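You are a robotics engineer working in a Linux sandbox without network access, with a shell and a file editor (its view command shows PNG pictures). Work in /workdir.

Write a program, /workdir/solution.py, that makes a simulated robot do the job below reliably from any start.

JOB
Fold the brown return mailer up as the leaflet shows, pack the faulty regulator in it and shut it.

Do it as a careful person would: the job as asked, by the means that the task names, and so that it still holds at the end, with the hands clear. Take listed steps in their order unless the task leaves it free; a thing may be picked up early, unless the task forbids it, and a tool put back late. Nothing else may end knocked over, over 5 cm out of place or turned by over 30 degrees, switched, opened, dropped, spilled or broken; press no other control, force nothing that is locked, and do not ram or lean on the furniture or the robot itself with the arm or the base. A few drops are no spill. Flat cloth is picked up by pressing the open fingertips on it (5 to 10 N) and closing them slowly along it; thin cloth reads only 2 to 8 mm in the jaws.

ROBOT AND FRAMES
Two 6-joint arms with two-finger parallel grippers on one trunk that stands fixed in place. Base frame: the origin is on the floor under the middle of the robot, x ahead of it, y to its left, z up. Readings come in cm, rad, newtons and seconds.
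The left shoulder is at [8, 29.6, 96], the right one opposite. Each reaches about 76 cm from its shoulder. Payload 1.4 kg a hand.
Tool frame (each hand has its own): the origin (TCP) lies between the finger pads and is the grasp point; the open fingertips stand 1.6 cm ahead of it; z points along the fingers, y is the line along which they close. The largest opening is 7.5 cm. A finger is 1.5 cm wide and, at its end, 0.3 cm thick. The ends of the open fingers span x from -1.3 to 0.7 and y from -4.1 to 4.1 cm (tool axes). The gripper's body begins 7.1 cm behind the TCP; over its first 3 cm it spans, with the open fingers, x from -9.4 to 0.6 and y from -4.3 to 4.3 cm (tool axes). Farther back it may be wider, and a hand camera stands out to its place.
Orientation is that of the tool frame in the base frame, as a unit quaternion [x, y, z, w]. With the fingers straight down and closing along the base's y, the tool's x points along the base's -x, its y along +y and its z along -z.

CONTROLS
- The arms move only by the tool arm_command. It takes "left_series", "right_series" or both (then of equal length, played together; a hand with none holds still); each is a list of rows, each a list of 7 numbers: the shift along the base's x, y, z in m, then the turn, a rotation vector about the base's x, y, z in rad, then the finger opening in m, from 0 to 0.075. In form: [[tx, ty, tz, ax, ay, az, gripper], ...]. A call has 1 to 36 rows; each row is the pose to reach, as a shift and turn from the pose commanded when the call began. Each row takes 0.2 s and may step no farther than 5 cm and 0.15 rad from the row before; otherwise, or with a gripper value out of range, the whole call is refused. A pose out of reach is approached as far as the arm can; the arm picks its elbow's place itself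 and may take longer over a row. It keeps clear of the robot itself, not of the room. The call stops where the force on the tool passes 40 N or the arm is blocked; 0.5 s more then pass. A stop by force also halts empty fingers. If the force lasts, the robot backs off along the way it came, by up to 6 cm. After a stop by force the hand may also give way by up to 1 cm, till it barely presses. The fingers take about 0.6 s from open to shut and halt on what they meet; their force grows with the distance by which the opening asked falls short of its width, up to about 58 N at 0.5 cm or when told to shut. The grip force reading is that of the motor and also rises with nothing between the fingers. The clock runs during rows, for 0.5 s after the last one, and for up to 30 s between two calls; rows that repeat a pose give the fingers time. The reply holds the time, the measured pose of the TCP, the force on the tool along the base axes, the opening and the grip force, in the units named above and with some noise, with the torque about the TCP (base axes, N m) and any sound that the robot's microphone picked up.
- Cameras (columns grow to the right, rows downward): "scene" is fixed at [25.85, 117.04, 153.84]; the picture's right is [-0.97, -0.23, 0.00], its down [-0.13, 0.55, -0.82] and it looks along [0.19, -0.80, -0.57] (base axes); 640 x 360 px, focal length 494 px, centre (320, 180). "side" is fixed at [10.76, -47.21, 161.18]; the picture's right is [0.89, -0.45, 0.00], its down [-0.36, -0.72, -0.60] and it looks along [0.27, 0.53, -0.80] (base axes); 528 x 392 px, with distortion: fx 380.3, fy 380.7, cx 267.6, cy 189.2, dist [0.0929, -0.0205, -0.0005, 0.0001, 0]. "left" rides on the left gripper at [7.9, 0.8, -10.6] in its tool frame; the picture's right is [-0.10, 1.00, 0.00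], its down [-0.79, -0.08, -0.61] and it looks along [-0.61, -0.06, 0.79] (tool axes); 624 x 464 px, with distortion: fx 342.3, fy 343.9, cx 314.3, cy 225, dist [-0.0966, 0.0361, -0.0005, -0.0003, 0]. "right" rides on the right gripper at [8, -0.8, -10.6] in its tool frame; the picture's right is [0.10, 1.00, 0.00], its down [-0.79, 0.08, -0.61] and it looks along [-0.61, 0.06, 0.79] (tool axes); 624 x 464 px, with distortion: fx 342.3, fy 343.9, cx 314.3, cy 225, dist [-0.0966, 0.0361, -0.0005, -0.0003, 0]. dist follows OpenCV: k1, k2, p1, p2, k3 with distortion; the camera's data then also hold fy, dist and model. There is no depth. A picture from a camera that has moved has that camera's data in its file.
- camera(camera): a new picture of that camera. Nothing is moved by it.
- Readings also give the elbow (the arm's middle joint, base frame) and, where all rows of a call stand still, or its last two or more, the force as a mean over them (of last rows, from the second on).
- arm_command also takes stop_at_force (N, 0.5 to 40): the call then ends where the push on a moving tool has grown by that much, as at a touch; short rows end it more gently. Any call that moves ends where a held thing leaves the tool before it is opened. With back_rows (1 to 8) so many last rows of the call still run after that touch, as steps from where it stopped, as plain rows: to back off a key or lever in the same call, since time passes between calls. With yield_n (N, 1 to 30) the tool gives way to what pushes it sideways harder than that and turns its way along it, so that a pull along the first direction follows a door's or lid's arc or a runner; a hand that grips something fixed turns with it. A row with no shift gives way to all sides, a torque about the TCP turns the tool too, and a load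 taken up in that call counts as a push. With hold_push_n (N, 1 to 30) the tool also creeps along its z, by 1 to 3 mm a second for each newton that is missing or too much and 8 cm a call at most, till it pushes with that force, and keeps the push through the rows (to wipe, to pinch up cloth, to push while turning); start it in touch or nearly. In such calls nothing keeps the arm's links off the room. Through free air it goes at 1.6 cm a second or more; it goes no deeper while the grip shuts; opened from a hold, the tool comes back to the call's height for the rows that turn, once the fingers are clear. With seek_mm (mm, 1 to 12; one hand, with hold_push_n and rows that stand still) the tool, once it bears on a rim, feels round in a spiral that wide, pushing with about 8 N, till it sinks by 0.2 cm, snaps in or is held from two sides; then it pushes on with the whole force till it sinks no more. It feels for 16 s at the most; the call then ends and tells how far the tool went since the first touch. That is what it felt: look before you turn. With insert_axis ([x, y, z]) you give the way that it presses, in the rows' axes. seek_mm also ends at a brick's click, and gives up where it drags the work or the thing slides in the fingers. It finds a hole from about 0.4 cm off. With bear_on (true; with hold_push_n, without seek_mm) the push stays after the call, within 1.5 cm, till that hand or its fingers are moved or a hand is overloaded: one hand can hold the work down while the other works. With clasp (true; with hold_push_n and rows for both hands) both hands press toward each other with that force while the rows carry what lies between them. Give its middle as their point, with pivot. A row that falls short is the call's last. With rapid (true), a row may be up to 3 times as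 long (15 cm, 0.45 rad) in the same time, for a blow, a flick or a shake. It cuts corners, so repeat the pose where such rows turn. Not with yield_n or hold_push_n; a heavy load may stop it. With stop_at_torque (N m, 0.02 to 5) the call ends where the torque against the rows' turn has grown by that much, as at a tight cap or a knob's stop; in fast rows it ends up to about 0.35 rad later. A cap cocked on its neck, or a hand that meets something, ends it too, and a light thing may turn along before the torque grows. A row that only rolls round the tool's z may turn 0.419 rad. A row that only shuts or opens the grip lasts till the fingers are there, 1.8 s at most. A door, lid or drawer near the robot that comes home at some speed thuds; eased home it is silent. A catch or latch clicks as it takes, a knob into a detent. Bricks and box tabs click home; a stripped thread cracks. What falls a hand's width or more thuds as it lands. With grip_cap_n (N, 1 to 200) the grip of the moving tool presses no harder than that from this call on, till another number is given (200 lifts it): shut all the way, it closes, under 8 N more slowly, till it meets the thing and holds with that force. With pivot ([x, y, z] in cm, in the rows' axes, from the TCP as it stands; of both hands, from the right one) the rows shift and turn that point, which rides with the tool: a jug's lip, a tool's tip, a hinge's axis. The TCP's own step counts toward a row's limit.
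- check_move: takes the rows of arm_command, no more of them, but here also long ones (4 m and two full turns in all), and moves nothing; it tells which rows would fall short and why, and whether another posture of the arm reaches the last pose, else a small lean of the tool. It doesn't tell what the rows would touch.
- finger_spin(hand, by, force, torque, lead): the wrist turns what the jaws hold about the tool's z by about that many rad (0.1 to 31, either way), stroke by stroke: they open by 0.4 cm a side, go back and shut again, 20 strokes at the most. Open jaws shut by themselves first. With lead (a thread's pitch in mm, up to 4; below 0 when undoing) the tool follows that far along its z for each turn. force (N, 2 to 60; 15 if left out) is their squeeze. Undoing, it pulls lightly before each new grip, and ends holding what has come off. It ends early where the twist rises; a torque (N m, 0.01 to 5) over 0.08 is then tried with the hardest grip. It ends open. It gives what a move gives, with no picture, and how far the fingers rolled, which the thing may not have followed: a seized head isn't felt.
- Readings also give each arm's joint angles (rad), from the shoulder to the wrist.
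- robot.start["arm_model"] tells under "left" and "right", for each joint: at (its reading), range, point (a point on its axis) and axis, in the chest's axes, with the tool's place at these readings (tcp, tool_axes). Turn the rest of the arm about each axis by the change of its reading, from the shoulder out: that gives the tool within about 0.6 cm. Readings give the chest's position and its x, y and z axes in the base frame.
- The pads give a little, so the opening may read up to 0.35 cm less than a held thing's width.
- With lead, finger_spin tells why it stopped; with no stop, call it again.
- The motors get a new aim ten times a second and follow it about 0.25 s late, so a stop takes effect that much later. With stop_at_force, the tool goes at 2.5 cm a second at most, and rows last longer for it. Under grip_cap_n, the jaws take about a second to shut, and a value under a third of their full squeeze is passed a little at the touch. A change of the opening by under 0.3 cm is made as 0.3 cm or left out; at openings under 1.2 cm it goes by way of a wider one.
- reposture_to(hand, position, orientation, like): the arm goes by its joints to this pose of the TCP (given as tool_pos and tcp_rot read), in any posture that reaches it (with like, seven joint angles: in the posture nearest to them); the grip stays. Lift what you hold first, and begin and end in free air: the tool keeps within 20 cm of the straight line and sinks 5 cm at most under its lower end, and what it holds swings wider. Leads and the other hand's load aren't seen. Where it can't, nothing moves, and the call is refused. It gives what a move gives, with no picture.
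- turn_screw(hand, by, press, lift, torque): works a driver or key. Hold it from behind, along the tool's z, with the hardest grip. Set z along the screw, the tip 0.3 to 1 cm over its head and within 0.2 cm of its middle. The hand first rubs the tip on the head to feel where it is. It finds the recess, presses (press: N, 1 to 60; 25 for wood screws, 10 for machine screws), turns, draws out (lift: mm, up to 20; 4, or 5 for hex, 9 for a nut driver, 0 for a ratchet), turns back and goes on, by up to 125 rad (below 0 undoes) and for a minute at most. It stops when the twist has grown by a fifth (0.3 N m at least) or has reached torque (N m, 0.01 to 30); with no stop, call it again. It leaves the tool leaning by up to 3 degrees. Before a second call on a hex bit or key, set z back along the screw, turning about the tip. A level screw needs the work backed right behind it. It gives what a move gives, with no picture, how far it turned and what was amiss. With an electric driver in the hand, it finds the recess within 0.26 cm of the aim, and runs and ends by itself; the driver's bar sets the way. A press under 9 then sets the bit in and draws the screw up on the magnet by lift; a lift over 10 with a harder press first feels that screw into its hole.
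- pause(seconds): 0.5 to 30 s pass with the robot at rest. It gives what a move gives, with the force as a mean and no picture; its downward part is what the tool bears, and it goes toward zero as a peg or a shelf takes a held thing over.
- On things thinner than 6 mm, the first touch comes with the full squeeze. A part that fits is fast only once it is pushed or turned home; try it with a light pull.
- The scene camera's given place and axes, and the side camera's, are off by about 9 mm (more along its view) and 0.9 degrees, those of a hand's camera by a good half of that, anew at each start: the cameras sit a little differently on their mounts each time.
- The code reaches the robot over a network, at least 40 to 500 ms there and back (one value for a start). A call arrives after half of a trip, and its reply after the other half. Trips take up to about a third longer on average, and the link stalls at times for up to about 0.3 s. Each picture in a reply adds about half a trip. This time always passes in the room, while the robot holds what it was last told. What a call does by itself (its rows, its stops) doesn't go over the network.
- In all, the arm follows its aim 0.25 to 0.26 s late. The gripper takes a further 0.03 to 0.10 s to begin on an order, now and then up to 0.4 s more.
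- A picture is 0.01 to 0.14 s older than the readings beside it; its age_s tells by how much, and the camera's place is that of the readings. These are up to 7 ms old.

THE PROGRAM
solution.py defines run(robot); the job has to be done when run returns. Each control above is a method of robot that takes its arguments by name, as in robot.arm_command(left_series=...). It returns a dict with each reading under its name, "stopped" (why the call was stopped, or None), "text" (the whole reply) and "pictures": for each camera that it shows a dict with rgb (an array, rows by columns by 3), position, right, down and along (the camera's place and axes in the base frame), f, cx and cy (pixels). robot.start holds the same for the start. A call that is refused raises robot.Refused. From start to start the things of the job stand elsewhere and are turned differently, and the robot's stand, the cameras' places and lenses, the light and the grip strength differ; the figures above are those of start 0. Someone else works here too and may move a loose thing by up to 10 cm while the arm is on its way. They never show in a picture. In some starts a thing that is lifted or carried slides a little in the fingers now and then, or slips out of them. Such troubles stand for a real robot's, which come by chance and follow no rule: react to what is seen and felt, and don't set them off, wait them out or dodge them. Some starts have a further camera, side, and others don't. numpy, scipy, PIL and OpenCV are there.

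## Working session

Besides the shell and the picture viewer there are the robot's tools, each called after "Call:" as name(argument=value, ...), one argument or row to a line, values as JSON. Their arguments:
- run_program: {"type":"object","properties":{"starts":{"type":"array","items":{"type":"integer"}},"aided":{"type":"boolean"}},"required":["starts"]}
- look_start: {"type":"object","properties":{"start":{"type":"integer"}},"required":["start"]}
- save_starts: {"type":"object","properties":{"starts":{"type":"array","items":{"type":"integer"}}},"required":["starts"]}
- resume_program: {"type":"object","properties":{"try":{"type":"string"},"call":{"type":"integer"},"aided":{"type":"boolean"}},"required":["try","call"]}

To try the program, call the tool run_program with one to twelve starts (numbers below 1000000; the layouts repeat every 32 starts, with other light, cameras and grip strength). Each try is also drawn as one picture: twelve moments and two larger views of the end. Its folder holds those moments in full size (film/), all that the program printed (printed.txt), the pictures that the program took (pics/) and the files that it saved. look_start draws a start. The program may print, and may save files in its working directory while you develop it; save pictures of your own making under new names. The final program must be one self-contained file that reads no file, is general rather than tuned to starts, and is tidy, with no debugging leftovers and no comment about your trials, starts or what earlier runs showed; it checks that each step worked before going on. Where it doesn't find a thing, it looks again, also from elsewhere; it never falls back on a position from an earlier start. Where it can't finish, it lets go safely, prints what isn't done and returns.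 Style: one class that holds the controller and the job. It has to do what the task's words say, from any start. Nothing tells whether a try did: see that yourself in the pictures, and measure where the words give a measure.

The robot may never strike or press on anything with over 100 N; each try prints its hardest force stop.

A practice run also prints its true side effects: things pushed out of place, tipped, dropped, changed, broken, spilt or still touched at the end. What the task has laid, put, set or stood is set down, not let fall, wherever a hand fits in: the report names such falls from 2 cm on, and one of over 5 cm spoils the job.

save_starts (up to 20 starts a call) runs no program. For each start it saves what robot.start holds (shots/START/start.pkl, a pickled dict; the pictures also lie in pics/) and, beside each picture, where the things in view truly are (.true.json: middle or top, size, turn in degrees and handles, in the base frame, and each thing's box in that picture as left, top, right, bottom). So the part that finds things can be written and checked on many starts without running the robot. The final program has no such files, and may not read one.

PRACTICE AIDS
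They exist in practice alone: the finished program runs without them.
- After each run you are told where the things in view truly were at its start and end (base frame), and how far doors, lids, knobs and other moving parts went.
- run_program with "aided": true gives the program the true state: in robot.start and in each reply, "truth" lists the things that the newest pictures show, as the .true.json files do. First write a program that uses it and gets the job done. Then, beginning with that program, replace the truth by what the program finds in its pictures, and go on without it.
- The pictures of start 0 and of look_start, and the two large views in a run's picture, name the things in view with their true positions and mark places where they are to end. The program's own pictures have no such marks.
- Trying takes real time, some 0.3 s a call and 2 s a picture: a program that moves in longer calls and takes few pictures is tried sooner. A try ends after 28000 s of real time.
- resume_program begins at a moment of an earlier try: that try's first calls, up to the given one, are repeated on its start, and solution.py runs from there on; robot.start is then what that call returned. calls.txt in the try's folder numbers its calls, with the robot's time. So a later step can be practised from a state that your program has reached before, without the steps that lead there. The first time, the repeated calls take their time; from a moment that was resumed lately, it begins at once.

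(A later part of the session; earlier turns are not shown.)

```bash
cd /workdir; cat src/see.py src/dev.py
```

```text
PLAY_SIZE = rad(np.array([.15, .15, .15, .4, .5, .5]))
CAMERA, SIGHT = np.array([8, 0, -10.6]), unit([-0.35, 0, 0.94])
EDGE_PLACES = np.arange(16, 44, 0.5)
FINGER_CORNER = np.array([[0.7, -3.87, 1.4], [0.7, 3.87, 1.4]])


def lattice(*axes):
    return np.stack(np.meshgrid(*axes, indexing='ij'), -1).reshape(-1, len(axes))


def sample(image, pixels):
    """The image at these pixels (rows by columns by 2), 0 outside it."""
    return cv2.remap(image, *np.moveaxis(pixels.astype(np.float32), -1, 0), cv2.INTER_LINEAR)


def find_fingertip(rgb, pixel, reach=36, zoom=4):
    """The topmost point of the dark finger near this pixel, if the ground behind it is bright."""
    u, v = np.round(pixel).astype(int)
    patch = rgb[v - reach:v + reach + 10, u - reach:u + reach, 0].astype(np.float32)
    patch = cv2.resize(patch, None, fx=zoom, fy=zoom, interpolation=cv2.INTER_CUBIC)
    ground, finger = np.median(patch[:reach * zoom // 2]), np.percentile(patch[-10 * zoom:], 15)
    if ground < finger * 1.6 + 15:
        return None
    mask = (patch < (ground + finger) / 2).astype(np.uint8)
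    mask = cv2.morphologyEx(mask, cv2.MORPH_OPEN, cv2.getStructuringElement(cv2.MORPH_ELLIPSE, (15, 15)))
    count, labels, stats, _ = cv2.connectedComponentsWithStats(mask)
    if count < 2:
        return None
    ys, xs = np.nonzero(labels == 1 + stats[1:, 4].argmax())
    if ys.min() < 2:
        return None
    return np.array([xs[ys < ys.min() + 3 * zoom].mean() + .5, ys.min()]) / zoom - .5 + (u - reach, v - reach)


class See:
    def start_estimate(self):
        self.x = np.zeros(STATES)
        spread = np.full(STATES, rad(0.1))
        self.x[2], spread[:3] = TABLE + CARD / 2, 0.05
        for hand in HANDS:
            spread[OFFSET[hand]], spread[PLAY[hand]] = rad(np.array([.6, .6, .8, 2, 2, 2])), PLAY_SIZE
            spread[MOUNT[hand]] = [.3, .3, .3, .008, .008, .008]
        self.P = np.diag(spread ** 2)
        self.seen_from = {hand: self.joints(hand) for hand in HANDS}
        self.edge, self.tray, self.grey = 22.0, None, {}

    def expect(self, index, value, spread):
        """Forget what was known of these states and take a new guess."""
        index = np.atleast_1d(np.arange(STATES)[index])
        self.P[index, :] = self.P[:, index] = 0
        self.P[index, index] = np.square(spread)
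        if value is not None:
            self.x[index] = value

    def loosen(self, index, spread):
        self.P[index, index] += np.square(spread)

    def view(self, pic, x=None):
        """Turn and place of a picture's camera, and its shift and turn for each state."""
        hand, x, J = pic['camera'], self.x if x is None else x, np.zeros((6, STATES))
        if hand not in HANDS:
            return given_view(pic), J
        (R, t), (p0, R0), (p1, R1) = given_view(pic), self.read(hand), self.tool(hand, x)
        mount = x[MOUNT[hand]]
        t = p1 + R1 @ (R0.T @ (t - p0) + mount[:3])
        _, _, axes, points = self.forward(hand, self.joints(hand) + self.misreading(hand, x))
        J[:, OFFSET[hand]] = J[:, PLAY[hand]] = np.vstack([np.cross(axes, t - points).T, axes.T])
        J[:, MOUNT[hand]] = np.kron(np.eye(2), R1)
        return (R1 @ rotv(mount[3:]) @ R0.T @ R, t), J

    def bare_table(self, view, rays):
        """Which rays meet the table where only the mailer can lie."""
        spot = view[1][:2] + rays[:, :2] * (TABLE - view[1][2]) / np.minimum(rays[:, 2:], -1e-3)
        bare = (spot[:, 0] > self.edge + 1) & (spot[:, 0] < self.edge + 42) & (spot[:, 1] > -35) & (spot[:, 1] < 62)
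        return bare if self.tray is None else bare & (np.linalg.norm(spot - self.tray.mean(0), axis=1) > 12)

    def develop(self, camera, pic):
        """Add maps of how brown and how bright each pixel is, where an arm hides things, and what is surely card (1) or not (-1)."""
        pic = dict(pic, camera=camera)
        height, width = pic['rgb'].shape[:2]
        smooth = cv2.GaussianBlur(pic['rgb'].astype(np.float32), (0, 0), 0.7) + 6
        brown, bright = np.log(smooth[..., 0] / smooth[..., 2]), np.log(smooth.mean(2))
        view, pixels = self.view(pic)[0], lattice(np.arange(4, height, 8), np.arange(4, width, 8))[:, ::-1]
        rays = rays_of(pic, view, pixels)
        bare = self.bare_table(view, rays)
        bright -= np.percentile(bright, 85)
        tint, light = brown[4::8, 4::8].ravel(), bright[4::8, 4::8].ravel()
        table = bare & (light > -0.6) & (tint < self.grey.get(camera, 9) + 0.15)
        if table.sum() > 100:
            self.grey[camera] = np.median(tint[table & (tint < np.percentile(tint[table], 20) + 0.12)])
        brown -= self.grey.get(camera, 0.2)
        hidden = ((bright < -0.72) & (brown < 0.18)) | (bright < -1.45)
        hidden = cv2.dilate(cv2.morphologyEx(hidden.astype(np.uint8), cv2.MORPH_OPEN, np.ones((7, 7), np.uint8)), np.ones((5, 5), np.uint8))
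        for hand in HANDS:
            centres, radii = self.balls(hand, self.joints(hand)[None] + self.x[OFFSET[hand]], 0)
            for centre, radius in zip(centres[0, -6:], radii[-6:]):
                depth = (centre - view[1]) @ view[0][:, 2]
                if hand != camera and depth > 8:
                    cv2.circle(hidden, np.round(project(pic, view, centre)).astype(int), int(radius * pic['f'] / depth), 1, -1)
        bare = cv2.resize(bare.reshape(-1, len(range(4, width, 8))).astype(np.float32), (width, height))
        card = np.minimum(np.clip((brown - 0.19) / 0.1, -1, 1), bare) * (1 - hidden)
        return dict(pic, brown=brown, bright=bright, hidden=hidden.astype(np.float32), card=card, pixels=pixels)

    def search(self, pic, middle, reach, swing):
        """The stand near this one at which the mailer's outline best parts card from table, and the share of it that does."""
        view, x = self.view(pic)[0], self.x.copy()
        for step, turn, gap in ((2, 8, 1.3), (0.5, 2, 0.6)):
            x[STAND] = middle
            frames = panel_frames(x)
            inside, outside = (carry(frames, RIM_PANEL, RIM_POINT + side * gap * RIM_NORMAL) for side in (-1, 1))
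            clear = np.flatnonzero(np.isinf(cast(frames, view[1], outside - view[1]).min(1)))[::3]
            probes = np.vstack([inside[clear], outside[clear]])
            flat = (probes[:, :2] - middle[:2]) @ rotv(middle[2] * UP)[:2, :2]
            changes = lattice(*(np.arange(-most, most + 0.01, by) for most, by in ((reach, step), (reach, step), (swing, turn))))
            stands, scores = middle + changes * (1, 1, rad(1)), []
            for some in np.array_split(stands, len(stands) // 2000 + 1):
                points = np.dstack([stood(some, flat), np.tile(probes[:, 2], (len(some), 1))])
                scores.append(sample(pic['card'], project(pic, view, points)) @ np.repeat([0.5, -0.5], len(clear)) / len(clear))
            scores = np.concatenate(scores)
            best = (scores - 0.002 * np.linalg.norm(changes / (step, step, turn), axis=1)).argmax()
            middle, reach, swing = stands[best], 2, 8
        return middle, scores[best]

    def overlap(self, pic, x):
        """How many of the picture's cells agree with this estimate as to where card is, and how many don't."""
        view, card = self.view(pic, x)[0], pic['card'][4::8, 4::8].ravel()
        sure = np.abs(card) > 0.5
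        covered = np.isfinite(cast(panel_frames(x), view[1], rays_of(pic, view, pic['pixels'])[sure]).min(1, initial=np.inf))
        return (covered & (card[sure] > 0)).sum(), (covered != (card[sure] > 0)).sum()

    def edge_model(self, pic, view, frames, x):
        """The edges that should show: panel, point on the blank, way across in the picture, and what lies either side."""
        count = len(RIM_PANEL)
        panel, fold, face = np.tile(RIM_PANEL, 2), np.tile(RIM_FOLD, 2), np.repeat([1., -1.], count)
        local, outward = np.tile(RIM_POINT, (2, 1)) + face[:, None] * UP * CARD / 2, np.tile(RIM_NORMAL, (2, 1))
        point, out = carry(frames, panel, local), carry(frames, panel, outward, False)
        normal = frames[0][panel, :, 2] * face[:, None]
        sight = unit(view[1] - point)
        face_shows = (normal * sight).sum(1) > 0.08
        pixel = project(pic, view, point)
        height, width = pic['rgb'].shape[:2]
        depth = (point - view[1]) @ view[0][:, 2]
        cut_width = (out * sight).sum(1) * CARD * pic['f'] / np.maximum(depth, 1)
        keep = np.where(face_shows, (cut_width < 0.7) | (cut_width > 1.5), cut_width > 0.7)
        keep &= ~fold | ((face < 0) & (x[5 + panel] > rad(55)))
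        keep &= (depth > 3) & (np.abs(pixel - (width / 2, height / 2)) < (width / 2 - 4, height / 2 - 4)).all(1)
        panel, fold, local, point, out, normal, pixel, face_shows, cut_width = (
            a[keep] for a in (panel, fold, local, point, out, normal, pixel, face_shows, cut_width))
        along = project(pic, view, point + 0.02 * np.cross(normal, out)) - pixel
        across = unit(along[:, ::-1] * (1, -1) + 1e-12)
        inward = np.where(face_shows[:, None], out, normal)
        across *= np.sign(((pixel - project(pic, view, point - 0.02 * inward)) * across).sum(1))[:, None]
        hits = cast(frames, view[1], point - view[1])
        hits[np.arange(len(panel)), panel] = np.inf
        seen = hits.min(1, initial=np.inf) > 0.995
        backed = np.zeros(len(panel), bool)
        for reach in (1.5, 4) if len(panel) else ():
            rays = rays_of(pic, view, pixel + reach * across)
            backed |= np.isfinite(cast(frames, view[1], rays).min(1)) | ~self.bare_table(view, rays)
        # kind 0: face | table, 1: face | cut, 2: cut | table, 3: cut | other, 4: face | other
        both = face_shows & (cut_width > 1.5)
        kind = np.where(fold, 4 * (both | backed), np.where(both, 1, np.where(face_shows, 4 * backed, 2 + backed)))
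        return panel[seen], local[seen], pixel[seen], across[seen], kind[seen]

    def edge_rows(self, pic, view, J_view, frames, x, panel, local, across):
        """The edges' pixels, and how far each state moves them across."""
        point = carry(frames, panel, local)
        pixel = project(pic, view, point)
        slope = np.stack([((project(pic, view, point + e * 1e-3) - pixel) * across).sum(1) for e in np.eye(3)], 1) * 1e3
        J = -np.c_[slope, np.cross(point - view[1], slope)] @ J_view
        J[:, POSE] = np.c_[slope, np.cross(point - x[:3], slope)]
        every = np.arange(1, len(PANELS))
        axes, pivots = carry(frames, every, AXIS[1:], False), carry(frames, every, PIVOT[1:])
        J[:, CREASES] = CHAIN[panel] * (np.cross(axes, point[:, None] - pivots) * slope[:, None]).sum(2)
        return pixel, J

    def edge_strength(self, pic, pixel, across, kind, offsets):
        """How much the picture looks like each edge at these offsets across it (0 to 1), and where it is hidden."""
        def at(name, shift):
            pixels = pixel[:, None] + (offsets + shift)[None, :, None] * across[:, None]
            return sample(pic[name], np.clip(pixels, 0, np.array(pic[name].shape[::-1]) - 1))
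        fades, lightens = at('brown', -1.5) - at('brown', 1.5), at('bright', 1.2) - at('bright', -1.2)
        bare, card = np.clip((0.35 - at('brown', 3.5)) / 0.15, 0, 1), np.clip((at('brown', -3) - 0.12) / 0.12, 0, 1)
        strength = np.choose(kind[:, None], [fades / 0.25 * bare * card, -lightens / 0.4 * card,
                                             (lightens / 0.5 + np.maximum(fades, 0) / 0.6) * bare,
                                             lightens / 0.4, np.hypot(lightens, fades) / 0.3 * card])
        hidden = np.maximum(at('hidden', -2), at('hidden', 2)) > 0.1
        return np.where(hidden, 0, np.tanh(np.maximum(strength, 0))), hidden

    def support(self, pic, x, slack=3):
        """How well the picture bears out this estimate."""
        _, _, *edges = self.edge_model(pic, self.view(pic, x)[0], panel_frames(x), x)
        score = -0.3 * self.overlap(pic, x)[1]
        if len(edges[0]):
            strength, hidden = self.edge_strength(pic, *edges, np.arange(-slack, slack + 1.))
            score += (strength.max(1) - 0.3)[~hidden.any(1)].sum()
        return score

    def fit(self, pic, x, rounds=(24, 16, 10, 6, 4, 3)):
        """Pull the estimate, beginning at x, onto the picture's edges."""
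        x, prior = x.copy(), np.linalg.inv(self.P)
        information = prior
        for widest in rounds:
            (view, J_view), frames = self.view(pic, x), panel_frames(x)
            panel, local, pixel, across, kind = self.edge_model(pic, view, frames, x)
            if len(panel) < 5:
                break
            _, J = self.edge_rows(pic, view, J_view, frames, x, panel, local, across)
            reach = np.clip(3 * np.sqrt(((J @ self.P) * J).sum(1)), 3, widest)
            offsets = np.arange(-widest - .5, widest + .6, 0.5)
            strength, _ = self.edge_strength(pic, pixel, across, kind, offsets)
            a, b, c = strength[:, :-2], strength[:, 1:-1], strength[:, 2:]
            peak = np.where((b >= a) & (b > c) & (b > 0.2) & (np.abs(offsets[1:-1]) <= reach[:, None]), b, 0)
            where = offsets[1:-1] + 0.25 * np.clip((a - c) / np.minimum(a - 2 * b + c, -1e-6), -1, 1)
            change = np.zeros(STATES)
            for share in (0.6, 0.4, 0.3, 0.25):
                width = np.maximum(reach * share, 0.9)
                miss = where - (J @ change)[:, None]
                vote = peak ** 2 * np.exp(-0.5 * (miss / width[:, None]) ** 2)
                total = vote.sum(1) + 1e-9
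                weight = total / (total + 0.15) / (1.6 * width) ** 2
                information = prior + J.T @ (J * weight[:, None])
                change = np.linalg.solve(information, J.T @ (weight * (vote * where).sum(1) / total) - prior @ (x - self.x))
            x += change
        return x, information

    def seat_camera(self, hand, pic):
        """Refine the camera's seat by where the open fingertips show."""
        def pixels(x):
            p, R = self.tool(hand, x)
            return project(pic, self.view(pic, x)[0], p + FINGER_CORNER @ R.T)
        expected = pixels(self.x)
        found = [find_fingertip(pic['rgb'], pixel) for pixel in expected]
        if any(tip is None for tip in found):
            return False
        H = np.zeros((4, STATES))
        for i in range(STATES)[MOUNT[hand]]:
            H[:, i] = (pixels(self.x + 1e-4 * np.eye(STATES)[i]) - expected).ravel() / 1e-4
        miss, S = (np.array(found) - expected).ravel(), H @ self.P @ H.T + 1.5 ** 2 * np.eye(4)
        if miss @ np.linalg.solve(S, miss) > 20:
            return False
        gain = np.linalg.solve(S, H @ self.P).T
        self.x, self.P = self.x + gain @ miss, self.P - gain @ H @ self.P
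        return True

    def moved_on(self, hand):
        """The joints' play is only partly what it was at the last look."""
        q = self.joints(hand)
        kept = np.ones(STATES)
        kept[PLAY[hand]] = 0.85 * np.exp(-np.linalg.norm(q - self.seen_from[hand]) / 0.8)
        self.seen_from[hand] = q
        self.x, self.P = self.x * kept, self.P * np.outer(kept, kept)
        self.P[PLAY[hand], PLAY[hand]] += np.diag((1 - kept[PLAY[hand]] ** 2) * PLAY_SIZE ** 2)


    def scan(self, pic, name, guess):
        """Try a crease at every angle, with some favour for the one expected."""
        x, angles = self.x.copy(), np.r_[guess, np.arange(-30, 125, 6)]
        scores = []
        for angle in angles:
            x[crease(name)] = rad(angle)
            scores.append(self.support(pic, x, 5) - min(((angle - guess) / 8) ** 2, 8))
        return rad(angles[np.argmax(scores)])

    def track(self, pic, guesses):
        """Bring the estimate up to date with a hand's picture; False if that doesn't show the mailer where it should."""
        self.moved_on(pic['camera'])
        self.loosen(STAND, vec(0.3, 0.3, rad(1)))
        self.loosen(np.arange(STATES)[CREASES], np.where(np.abs(self.x[CREASES]) > 0.1, rad(1), rad(0.1)))
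        for name, guess in guesses.items():
            self.expect(crease(name), rad(guess), rad(20))
        if guesses:
            self.x[STAND] = self.fit(pic, self.x)[0][STAND]
        for name, guess in guesses.items():
            self.expect(crease(name), self.scan(pic, name, guess), rad(5))
        x, information = self.fit(pic, self.x)
        right, wrong = self.overlap(pic, x)
        self.seen = right, wrong  # DEV
        if wrong > 40 + 0.2 * right:
            return False
        self.x, self.P = x, np.linalg.inv(information)
        return True

    def picture(self, camera):
        self.reply = self.robot.camera(camera=camera)
        self.note('pic', cam=camera, tag='', pic=self.reply['pictures'][camera], truth=self.reply.get('truth'))  # DEV
        return self.develop(camera, self.reply['pictures'][camera])

    def locate(self, pic, guesses, reach=12, swing=24):
        """Track the mailer in a hand's picture, searching for it first."""
        stand, score = self.search(pic, self.x[STAND], reach, swing)
        print('   locate', pic['camera'], stand * (1, 1, 57.3), '%.2f' % score)  # DEV
        if score < 0.15:
            return False
        before = self.x.copy(), self.P.copy()
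        self.expect(STAND, stand, (1.5, 1.5, rad(4)))
        if self.track(pic, guesses) and self.overlap(pic, self.x)[0] > 100:
            return True
        self.x, self.P = before
        return False

    def look(self, hand, **guesses):
        """Check the mailer through a hand's camera; the guesses are for creases that have just been worked."""
        pic = self.picture(hand)
        found = self.track(pic, guesses) or self.locate(pic, guesses)
        self.compare(hand, guesses)  # DEV
        if not found:
            raise Hitch('the mailer is not as expected')

    def look_from_afar(self, hand, target, distance=34, swing=0, pitch=8, roll=0):
        """Point a hand's camera at a place, the more aslant the farther that is."""
        out = target[:2] - self.arm[hand]['point'][0, :2]
        for more in range(0, 50, 7):
            R = down(deg(np.arctan2(out[1], out[0])) + swing, pitch + more, roll)
            p = target - R @ (CAMERA + distance * SIGHT)
            q, margin = self.inverse(hand, p, R)
            if margin > 0.2 and self.clearance(hand, q[None], 7.5)[0] > 3:
                self.travel(hand, (*self.aim_for(hand, p, R, np.zeros(3), np.zeros(3)), 7.5))
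                return self.picture(hand)
        raise Hitch('no place to look from')

    def edge_votes(self, pic):
        """For each x of EDGE_PLACES, along how much of it the picture shows table ahead and something else behind."""
        spots = lattice(EDGE_PLACES, np.arange(-36, 56), [TABLE]).reshape(len(EDGE_PLACES), -1, 3)
        table = np.clip((0.25 - pic['brown']) / 0.1, -1, 1) * (1 - pic['hidden'])
        ahead, behind = (sample(table, project(pic, self.view(pic)[0], spots + (shift, 0, 0))) for shift in (1, -1))
        clear = inland((spots[..., :2] - self.x[:2]) @ rotv(self.x[5] * UP)[:2, :2]) == 0
        return (np.maximum(np.minimum(ahead, -behind), 0) * clear).sum(1)

    def find_label(self, pic, height=77.5):
        """The regulator's middle and the way of its axis, by the red label on its top; None if that doesn't show."""
        red, green, blue = np.moveaxis(np.log(cv2.GaussianBlur(pic['rgb'].astype(np.float32), (0, 0), 1) + 6), -1, 0)
        mask = cv2.morphologyEx((red + blue - 2 * green > 0.25).astype(np.uint8), cv2.MORPH_CLOSE, np.ones((5, 5), np.uint8))
        count, labels, stats, _ = cv2.connectedComponentsWithStats(mask)
        view = self.view(pic)[0]
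        for i in 1 + np.argsort(-stats[1:, 4])[:8]:
            rays = rays_of(pic, view, np.argwhere(labels == i)[:, ::-1])
            spots = view[1][:2] + rays[:, :2] * (height - view[1][2]) / np.minimum(rays[:, 2:], -1e-3)
            middle, (variances, axes) = spots.mean(0), np.linalg.eigh(np.cov(spots.T, bias=True))
            width, length = np.sqrt(12 * np.maximum(variances, 0))
            self.label = width, length  # DEV
            if self.edge < middle[0] < self.edge + 48 and abs(middle[1]) < 55 and 0.7 < width < 2 and 1.5 < length < 3.2:
                return middle, deg(np.arctan2(axes[1, 1], axes[0, 1]))
        return None
import pickle
np.set_printoptions(precision=2, suppress=True, linewidth=170)
TRUE={'front wall':'front','back wall':'back','lid':'lid','tuck flap':'tuck'}
for _w,_s in (('left','L'),('right','R')):
    TRUE.update({_w+' outer wall':'outer'+_s,_w+' wall top':'top'+_s,_w+' inner wall':'inner'+_s,_w+' lid wing':'wing'+_s,_w+' front ear':'frontear'+_s,_w+' back ear':'backear'+_s})
def true_state(truth):
    ang={TRUE[t['name'][20:]]:t['now'] for t in truth or [] if 'now' in t and t['name'][20:] in TRUE}
    m=[t for t in truth or [] if t['name']=='brown return mailer']; pose=None
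    if m:
        pose=np.r_[m[0]['centre'],m[0]['yaw'],m[0]['tilt']]
        if m[0]['tilt']==0:
            ys=[]
            for t in truth:
                k=TRUE.get(t['name'][20:])
                if k in('outerL','outerR','front','back') or (k in('topL','topR','innerL','innerR','lid','tuck')):
                    a=AXIS[PANEL[k]]; ys.append(wrap(deg(np.arctan2(t['axis'][1],t['axis'][0])-np.arctan2(a[1],a[0]))-pose[3]))
            if ys: pose[3]+=np.clip(np.median(ys),-.5,.5)
    return pose,ang
class Dev:
    n=0; last={}; truth=None; use_truth=False
    def start_dev(self):
        self.log=[]
        if 'RESUME' in globals():
            self.__dict__.update(pickle.loads(RESUME))
    def note(self,kind,**kw):
        self.n+=1; r=self.reply
        extra=[l for l in r['text'].split('\n') if not l.startswith(('left_','right_','clock','chest')) and 'joints allow' not in l and 'stops so far' not in l] if kind=='move' else []
        if extra: print('  #%d'%self.n,[l[:110] for l in extra])
        st={k:v for k,v in self.__dict__.items() if k not in('log','robot','reply','arm')}
        self.log.append(dict(kind=kind,n=self.n,state=pickle.dumps(st),r={k:v for k,v in r.items() if k not in('pictures','arm_model')},**kw))
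    def restate(self):
        self.log[-1]['state']=pickle.dumps({k:v for k,v in self.__dict__.items() if k not in('log','robot','reply','arm')})
    def save(self): pickle.dump(self.log,open('log.pkl','wb'))
    def pic(self,cam,tag=''):
        r=self.robot.camera(camera=cam); self.truth=r.get('truth')
        if 'left_tool_pos' in r: self.reply=r
        self.note('pic',tag=tag,cam=cam,pic=r['pictures'][cam],truth=self.truth)
        return r['pictures'][cam]
    def take_truth(self):
        pose,ang=true_state(self.truth)
        if pose is not None:
            self.expect([0,1,2,5],[pose[0],pose[1],max(pose[2],74.135),rad(pose[3])],[.04,.04,.04,rad(.25)])
            self.expect([3,4],0,rad(.1+pose[4]))
        for k,v in ang.items(): self.expect(crease(k),rad(v),rad(.2))
    def T(self,cam,tag='',fit=True,tips=False):
        "picture, truth into the estimate, calibrate"
        pic=self.pic(cam,tag); self.take_truth(); s=''
        if cam in HANDS and fit:
            self.moved_on(cam)
            if tips: s+='tips %s '%self.seat_camera(cam,pic)
            p0=self.tool(cam)[0]
            self.x,I,n=self.fit(cam,pic,colour_maps(pic['rgb']),self.x,(40,30,24,16,10,6,4,3,3)); self.P=np.linalg.inv(I)
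            s+='n%d %.1f'%(n,np.linalg.norm(self.tool(cam)[0]-p0))
        self.restate(); pose,ang=true_state(self.truth)
        print('#%d'%self.n,tag,cam[0],pose is not None and '(%.1f %.1f %.0f%s)'%(*pose[[0,1,3]],' t%d'%pose[4] if pose[4] else ''),' '.join('%s %.0f'%(k,ang[k]) for k in PANEL if k in ang and abs(ang[k]-self.last.get(k,0))>1.5),s); self.last=dict(self.last,**{k:v for k,v in ang.items() if abs(v-self.last.get(k,0))>1.5}); self.restate()
        return ang
    def B(self,x,y,z=0): return np.r_[self.x[:2],TABLE]+rotv([0,0,self.x[5]])@[x,y,z]
    def Bv(self,*v): return rotv([0,0,self.x[5]])@np.array(v,float)
    def inB(self,p): return rotv([0,0,-self.x[5]])@(p-np.r_[self.x[:2],TABLE])
    def D(self,heading=0,pitch=0,roll=0): return down(deg(self.x[5])+heading,pitch,roll)
    def W(self,h,p,R,g=None,pt=TIP,F=None):
        return (*self.aim_for(h,self.B(*p),R,np.array(pt,float),None if F is None else self.Bv(*F)),g)
    def mv(self,h,*way,**kw): return self.go({h:list(way)},**kw)
    def look(self,h,tag=''): return self.T(h,tag)
    def show(self,h,tag='',pt=TIP):
        p,R=self.tool(h); print('#%d'%self.n,tag,h,'tip',self.inB(p+R@np.array(pt,float)),'F',rotv([0,0,-self.x[5]])@self.force(h),'w',self.reply[h+'_width'])
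class X(Dev,Job,Arm,See):
    def __init__(self,robot):
        self.start_arms(robot); self.start_estimate(); self.start_dev()
```

```bash
cd /workdir; ls -t dev | head -30; for f in $(ls -t dev/[a-j]*[0-9].py | head -7); do echo "== $f"; cat $f; done; cat dev/off.py dev/base.py
```

```text
t6.py
m.png
t5.py
t4.py
src_c7
t3.py
t2.py
m1.png
t1.py
j1.py
i5.py
i4.py
i3.py
src_c6
i2.py
i1.py
stands.py
off.py
trail.py
h2.py
h3.py
h1.py
g5.py
ear.py
g6.py
balls.py
st.py
g4.py
src_c3
g3.py
== dev/j1.py
def run(robot):
    c=X(robot); c.edge=25
    try:
        for force,step in ((10,1),(5,1),(16,1),(10,.3),(10,2.5)):
            s0=c.x[[0,1,5]].copy()
            c.drag(vec(-1,1,rad(25)),force,step); c.T('left')
            print(force,step,'moved',(c.x[[0,1,5]]-s0)*(1,1,57.3))
    except Hitch as e: print('HITCH',e)
    finally: c.save()
== dev/i5.py
def run(robot):
    c=X(robot)
    try:
        c.release('right'); c.release('left'); c.look('right')
        for s in 'RL':
            c.press_ridge(s); c.wait(10); c.let_go(WORKER[s]); c.look(WORKER[s],'ridged')
        c.park('left')
        c.travel('right',c.plan('right',[Pose(vec(44,-27.8,86),down(5,20),7.5)])[0]); c.look('right')
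        c.pack('right',vec(46.9,-27.8),5); c.park('right'); c.T('scene')
    except Hitch as e: print('HITCH',e)
    finally: c.save()
== dev/i4.py
def run(robot):
    c=X(robot)
    try:
        c.square_back_wall('L'); c.roll_in('L')
        c.release('right',3.5); c.look('right'); c.roll_in('R')
    except Hitch as e: print('HITCH',e)
    finally: c.save()
== dev/i3.py
def run(robot):
    c=X(robot)
    try:
        c.park('left'); c.raise_front_wall('right'); c.park('right')
        c.hold_front('left',25,vec(41,14,rad(-90)))
        c.fold_ear('front','R'); c.fold_ear('back','R'); c.park('right'); c.release('left',3.5); c.park('left')
        c.hold_front('right'); c.fold_ear('front','L'); c.fold_ear('back','L'); c.square_back_wall('L'); c.roll_in('L')
        c.release('right',3.5); c.look('right'); c.roll_in('R')
    except Hitch as e: print('HITCH',e)
    finally: c.save()
== dev/i2.py
def run(robot):
    c=X(robot)
    try:
        for p,R in (((36,-28,92),down(0,0)),((44,-28,86),down(0,0)),((47,-34,84),down(90,0)),((38,-28,80),down(0,35)),((47,-38,80),down(90,35))):
            c.travel('right',c.plan('right',[Pose(vec(*p),R,7.5)])[0]); c.T('right',fit=False)
        print([t for t in c.truth if 'regul' in t['name']])
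    except Hitch as e: print('HITCH',e)
    finally: c.save()
== dev/i1.py
def run(robot):
    c=X(robot)
    try:
        c.let_go('left'); c.hold_front('left',45); c.fold_tuck()
        c.start_wing('R'); c.fold_wing('R'); c.park('right'); c.release('left',3.5); c.park('left')
        c.hold_front('right',35); c.start_wing('L'); c.fold_wing('L'); c.park('left'); c.release('right',3.5); c.park('right'); c.T('scene')
        c.back_stop('R'); c.shut_lid('left'); c.let_go('right'); c.park('left'); c.park('right'); c.wait(10); c.T('scene')
    except Hitch as e: print('HITCH',e)
    finally: c.save()
== dev/h2.py
def run(robot):
    c=X(robot)
    try:
        c.let_go('right'); c.park('right'); c.release('left'); c.press_ridge('L'); c.let_go('left')
        c.hold_front('left'); c.fold_wing('R'); c.fold_tuck('right'); c.park('right'); c.release('left',3.5); c.park('left')
        c.hold_front('right'); c.fold_wing('L'); c.release('right',3.5); c.park('right'); c.T('scene')
        c.back_stop('R'); c.shut_lid('left'); c.let_go('right'); c.park('left'); c.park('right'); c.wait(10); c.T('scene')
    except Hitch as e: print('HITCH',e)
    finally: c.save()
"""offline dry run of an experiment from a logged state: prints the planner's verdicts only"""
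exec(open('/workdir/dev/base.py').read())
class Dry(X):
    def T(self,*a,**k): pass
    def show(self,*a,**k): pass
    def wait(self,s): pass
    adrift=property(lambda s:set(),lambda s,v:None)
    def note(self,*a,**k): pass
    def go(self,ways,**k):
        for h,w in ways.items():
            p,R,g=self.rows(h,w,3,.13)[-1]; self.aim[h]=p,R; self.opening[h]=g
            q=self.inverse(h,p,R)[0]+self.x[OFFSET[h]]
            self.reply[h+'_tool_pos']=p; self.reply[h+'_tcp_rot']=Rotation.from_matrix(R).as_quat(); self.reply[h+'_joint angles']=np.insert(q,2,0)
    def plan(self,h,poses,moving=None,*a,**k):
        try: return X.plan(self,h,poses,moving,*a,**k)
        finally: print('  plan',h,moving,len(poses),'tilt %.0f margin %.2f gap %.1f'%self.planned)
def dry(run,n):
    e=[e for e in load(run) if e['n']==n][0]
    c=Dry(Fake(dict(e['r'],arm_model=MODEL))); c.__dict__.update(pickle.loads(e['state'])); return c
def setang(c,**a):
    for k,v in a.items(): c.x[crease(k)]=rad(v)
import pickle,sys,glob
_d=pickle.load(open('/workdir/shots/0/start.pkl','rb')); MODEL=_d['arm_model']
for _f in ['geo.py','arm.py','see.py','job.py','dev.py']: exec(open('/workdir/src/'+_f).read())
class Fake:
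    def __init__(s,d): s.start=d
def offline(start=0): return X(Fake(pickle.load(open('/workdir/shots/%d/start.pkl'%start,'rb'))))
def load(run): return pickle.load(open(sorted(glob.glob('/workdir/runs/%s*'%run))[-1]+'/log.pkl','rb'))
```

```bash
cd /workdir; df -h . | tail -1; du -sh runs; cat dev/t5.py | head -50; grep -h "heard" runs/055*/printed.txt | head -3; cat dev/stands.py | head -40
```

```text
/dev/vda        252G  2.7G   79G   4% /
1.2G	runs
exec(open('/workdir/dev/base.py').read())
import time
c=offline(21); c.edge=23; rng=np.random.default_rng(int(sys.argv[1]))
for r in sys.argv[2:]:
  L=load(r); last={}
  for a,e in zip(L,L[1:]):
    if e['kind']!='pic' or e['cam'] not in HANDS or e['tag'] not in('','set','packed','peeled'): continue
    c.__dict__.update(pickle.loads(e['state'])); c.reply=e['r']; h=e['cam']; ref=c.x.copy()
    tip=lambda: c.inB(c.tool(h)[0]+c.tool(h)[1]@TIP)
    t0=tip(); c.__dict__.update(pickle.loads(a['state'])); c.x[:22]=ref[:22]
    g={k:deg(ref[crease(k)])+rng.normal(0,6) for k in list(PANEL)[1:] if k in last and abs(deg(ref[crease(k)])-last[k])>6}
    last={k:deg(ref[crease(k)]) for k in PANEL}
    c.expect(STAND,ref[STAND]+rng.normal(0,1,3)*(.4,.4,rad(1.2)),[.4,.4,rad(1.2)])
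    t1=tip(); t=time.time(); ok=c.track(c.develop(h,e['pic']),g)
    print(r,e['n'],h[0],e['tag'][:3],'' if ok else 'LOST',*c.seen,'tip %.2f>%.2f'%(np.linalg.norm(t1-t0),np.linalg.norm(tip()-t0)),'yaw %.1f'%deg(c.x[5]-ref[5]),' '.join('%s%s %.0f>%.0f'%(k,'*'*(k in g),last[k],c.angle(k)) for k in list(PANEL)[1:] if k in g or abs(c.angle(k)-last[k])>2),'%.1fs'%(time.time()-t))
  #118 ['heard: click, click']
  #132 ['heard: click, click']
exec(open('/workdir/dev/off.py').read())
class Got(Exception): pass
class Rec(Dry):
    def approach(self,h,make,moving=None,pinch=False,**k): self.got=(h,make(),moving,pinch); raise Got
def record(c,f,*a,**ang):
    setang(c,**ang)
    try: f(*a)
    except Got: pass
    return c.got
def need(c,got,stand):
    "least tilt (deg) with joint margin > .08, ignoring clearance"
    h,poses,moving,pinch=got
    place,turn,opening,point,push=(np.array(k) for k in zip(*c.placed(poses,stand)))
    tl=PITCHES if pinch else TILTS; R=Rotation.from_rotvec(tl).as_matrix(); R=turn[:,None]@R if pinch else R@turn[:,None]
    m=c.inverse(h,place[:,None]-(R@point[:,None,:,None])[...,0],R)[1]>.08
    if pinch: m=m.all(0)[None]
    return np.where(m,deg(np.linalg.norm(tl,axis=1)),99).min(1).max()
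if __name__=='__main__':
    c=dry('047',188); c.__class__=Rec; c.x[22:]=0; S={}
    for k in PANEL:
        if k!='floor': setang(c,**{k:0})
    setang(c,back=88,front=60,tuck=20)
    for sd in 'LR':
        s=SIDE[sd]; h=WORKER[sd]
        S['hold'+sd]=record(c,c.hold_front,h)
        S['peel'+sd]=record(c,c.peel,h,'inner'+sd,(s*15.305,-1),(s,0),5.2,90,20,11,25,35)
        S['fear'+sd]=record(c,c.fold_ear,'front',sd,front=90)
        S['bear'+sd]=record(c,c.fold_ear,'back',sd,**{'backear'+sd:-30})
        S['sq'+sd]=record(c,c.square_back_wall,sd)
        S['roll'+sd]=record(c,c.roll_in,sd,**{'inner'+sd:9})
        S['ridge'+sd]=record(c,c.press_ridge,sd)
        S['tuck'+sd]=record(c,c.fold_tuck,sd)
        S['wing1'+sd]=record(c,c.start_wing,sd)
        S['wing2'+sd]=record(c,c.fold_wing,sd,**{'wing'+sd:35})
        S['stop'+sd]=record(c,c.back_stop,sd)
        S['shut'+sd]=record(c,c.shut_lid,h,tuck=65); setang(c,tuck=20,front=60)
    print(' '*14,' '.join('%6s'%k for k in S))
    for x in (38,42,46):
        for y in (0,8,15,22):
            for yaw in (-90,-75):
```

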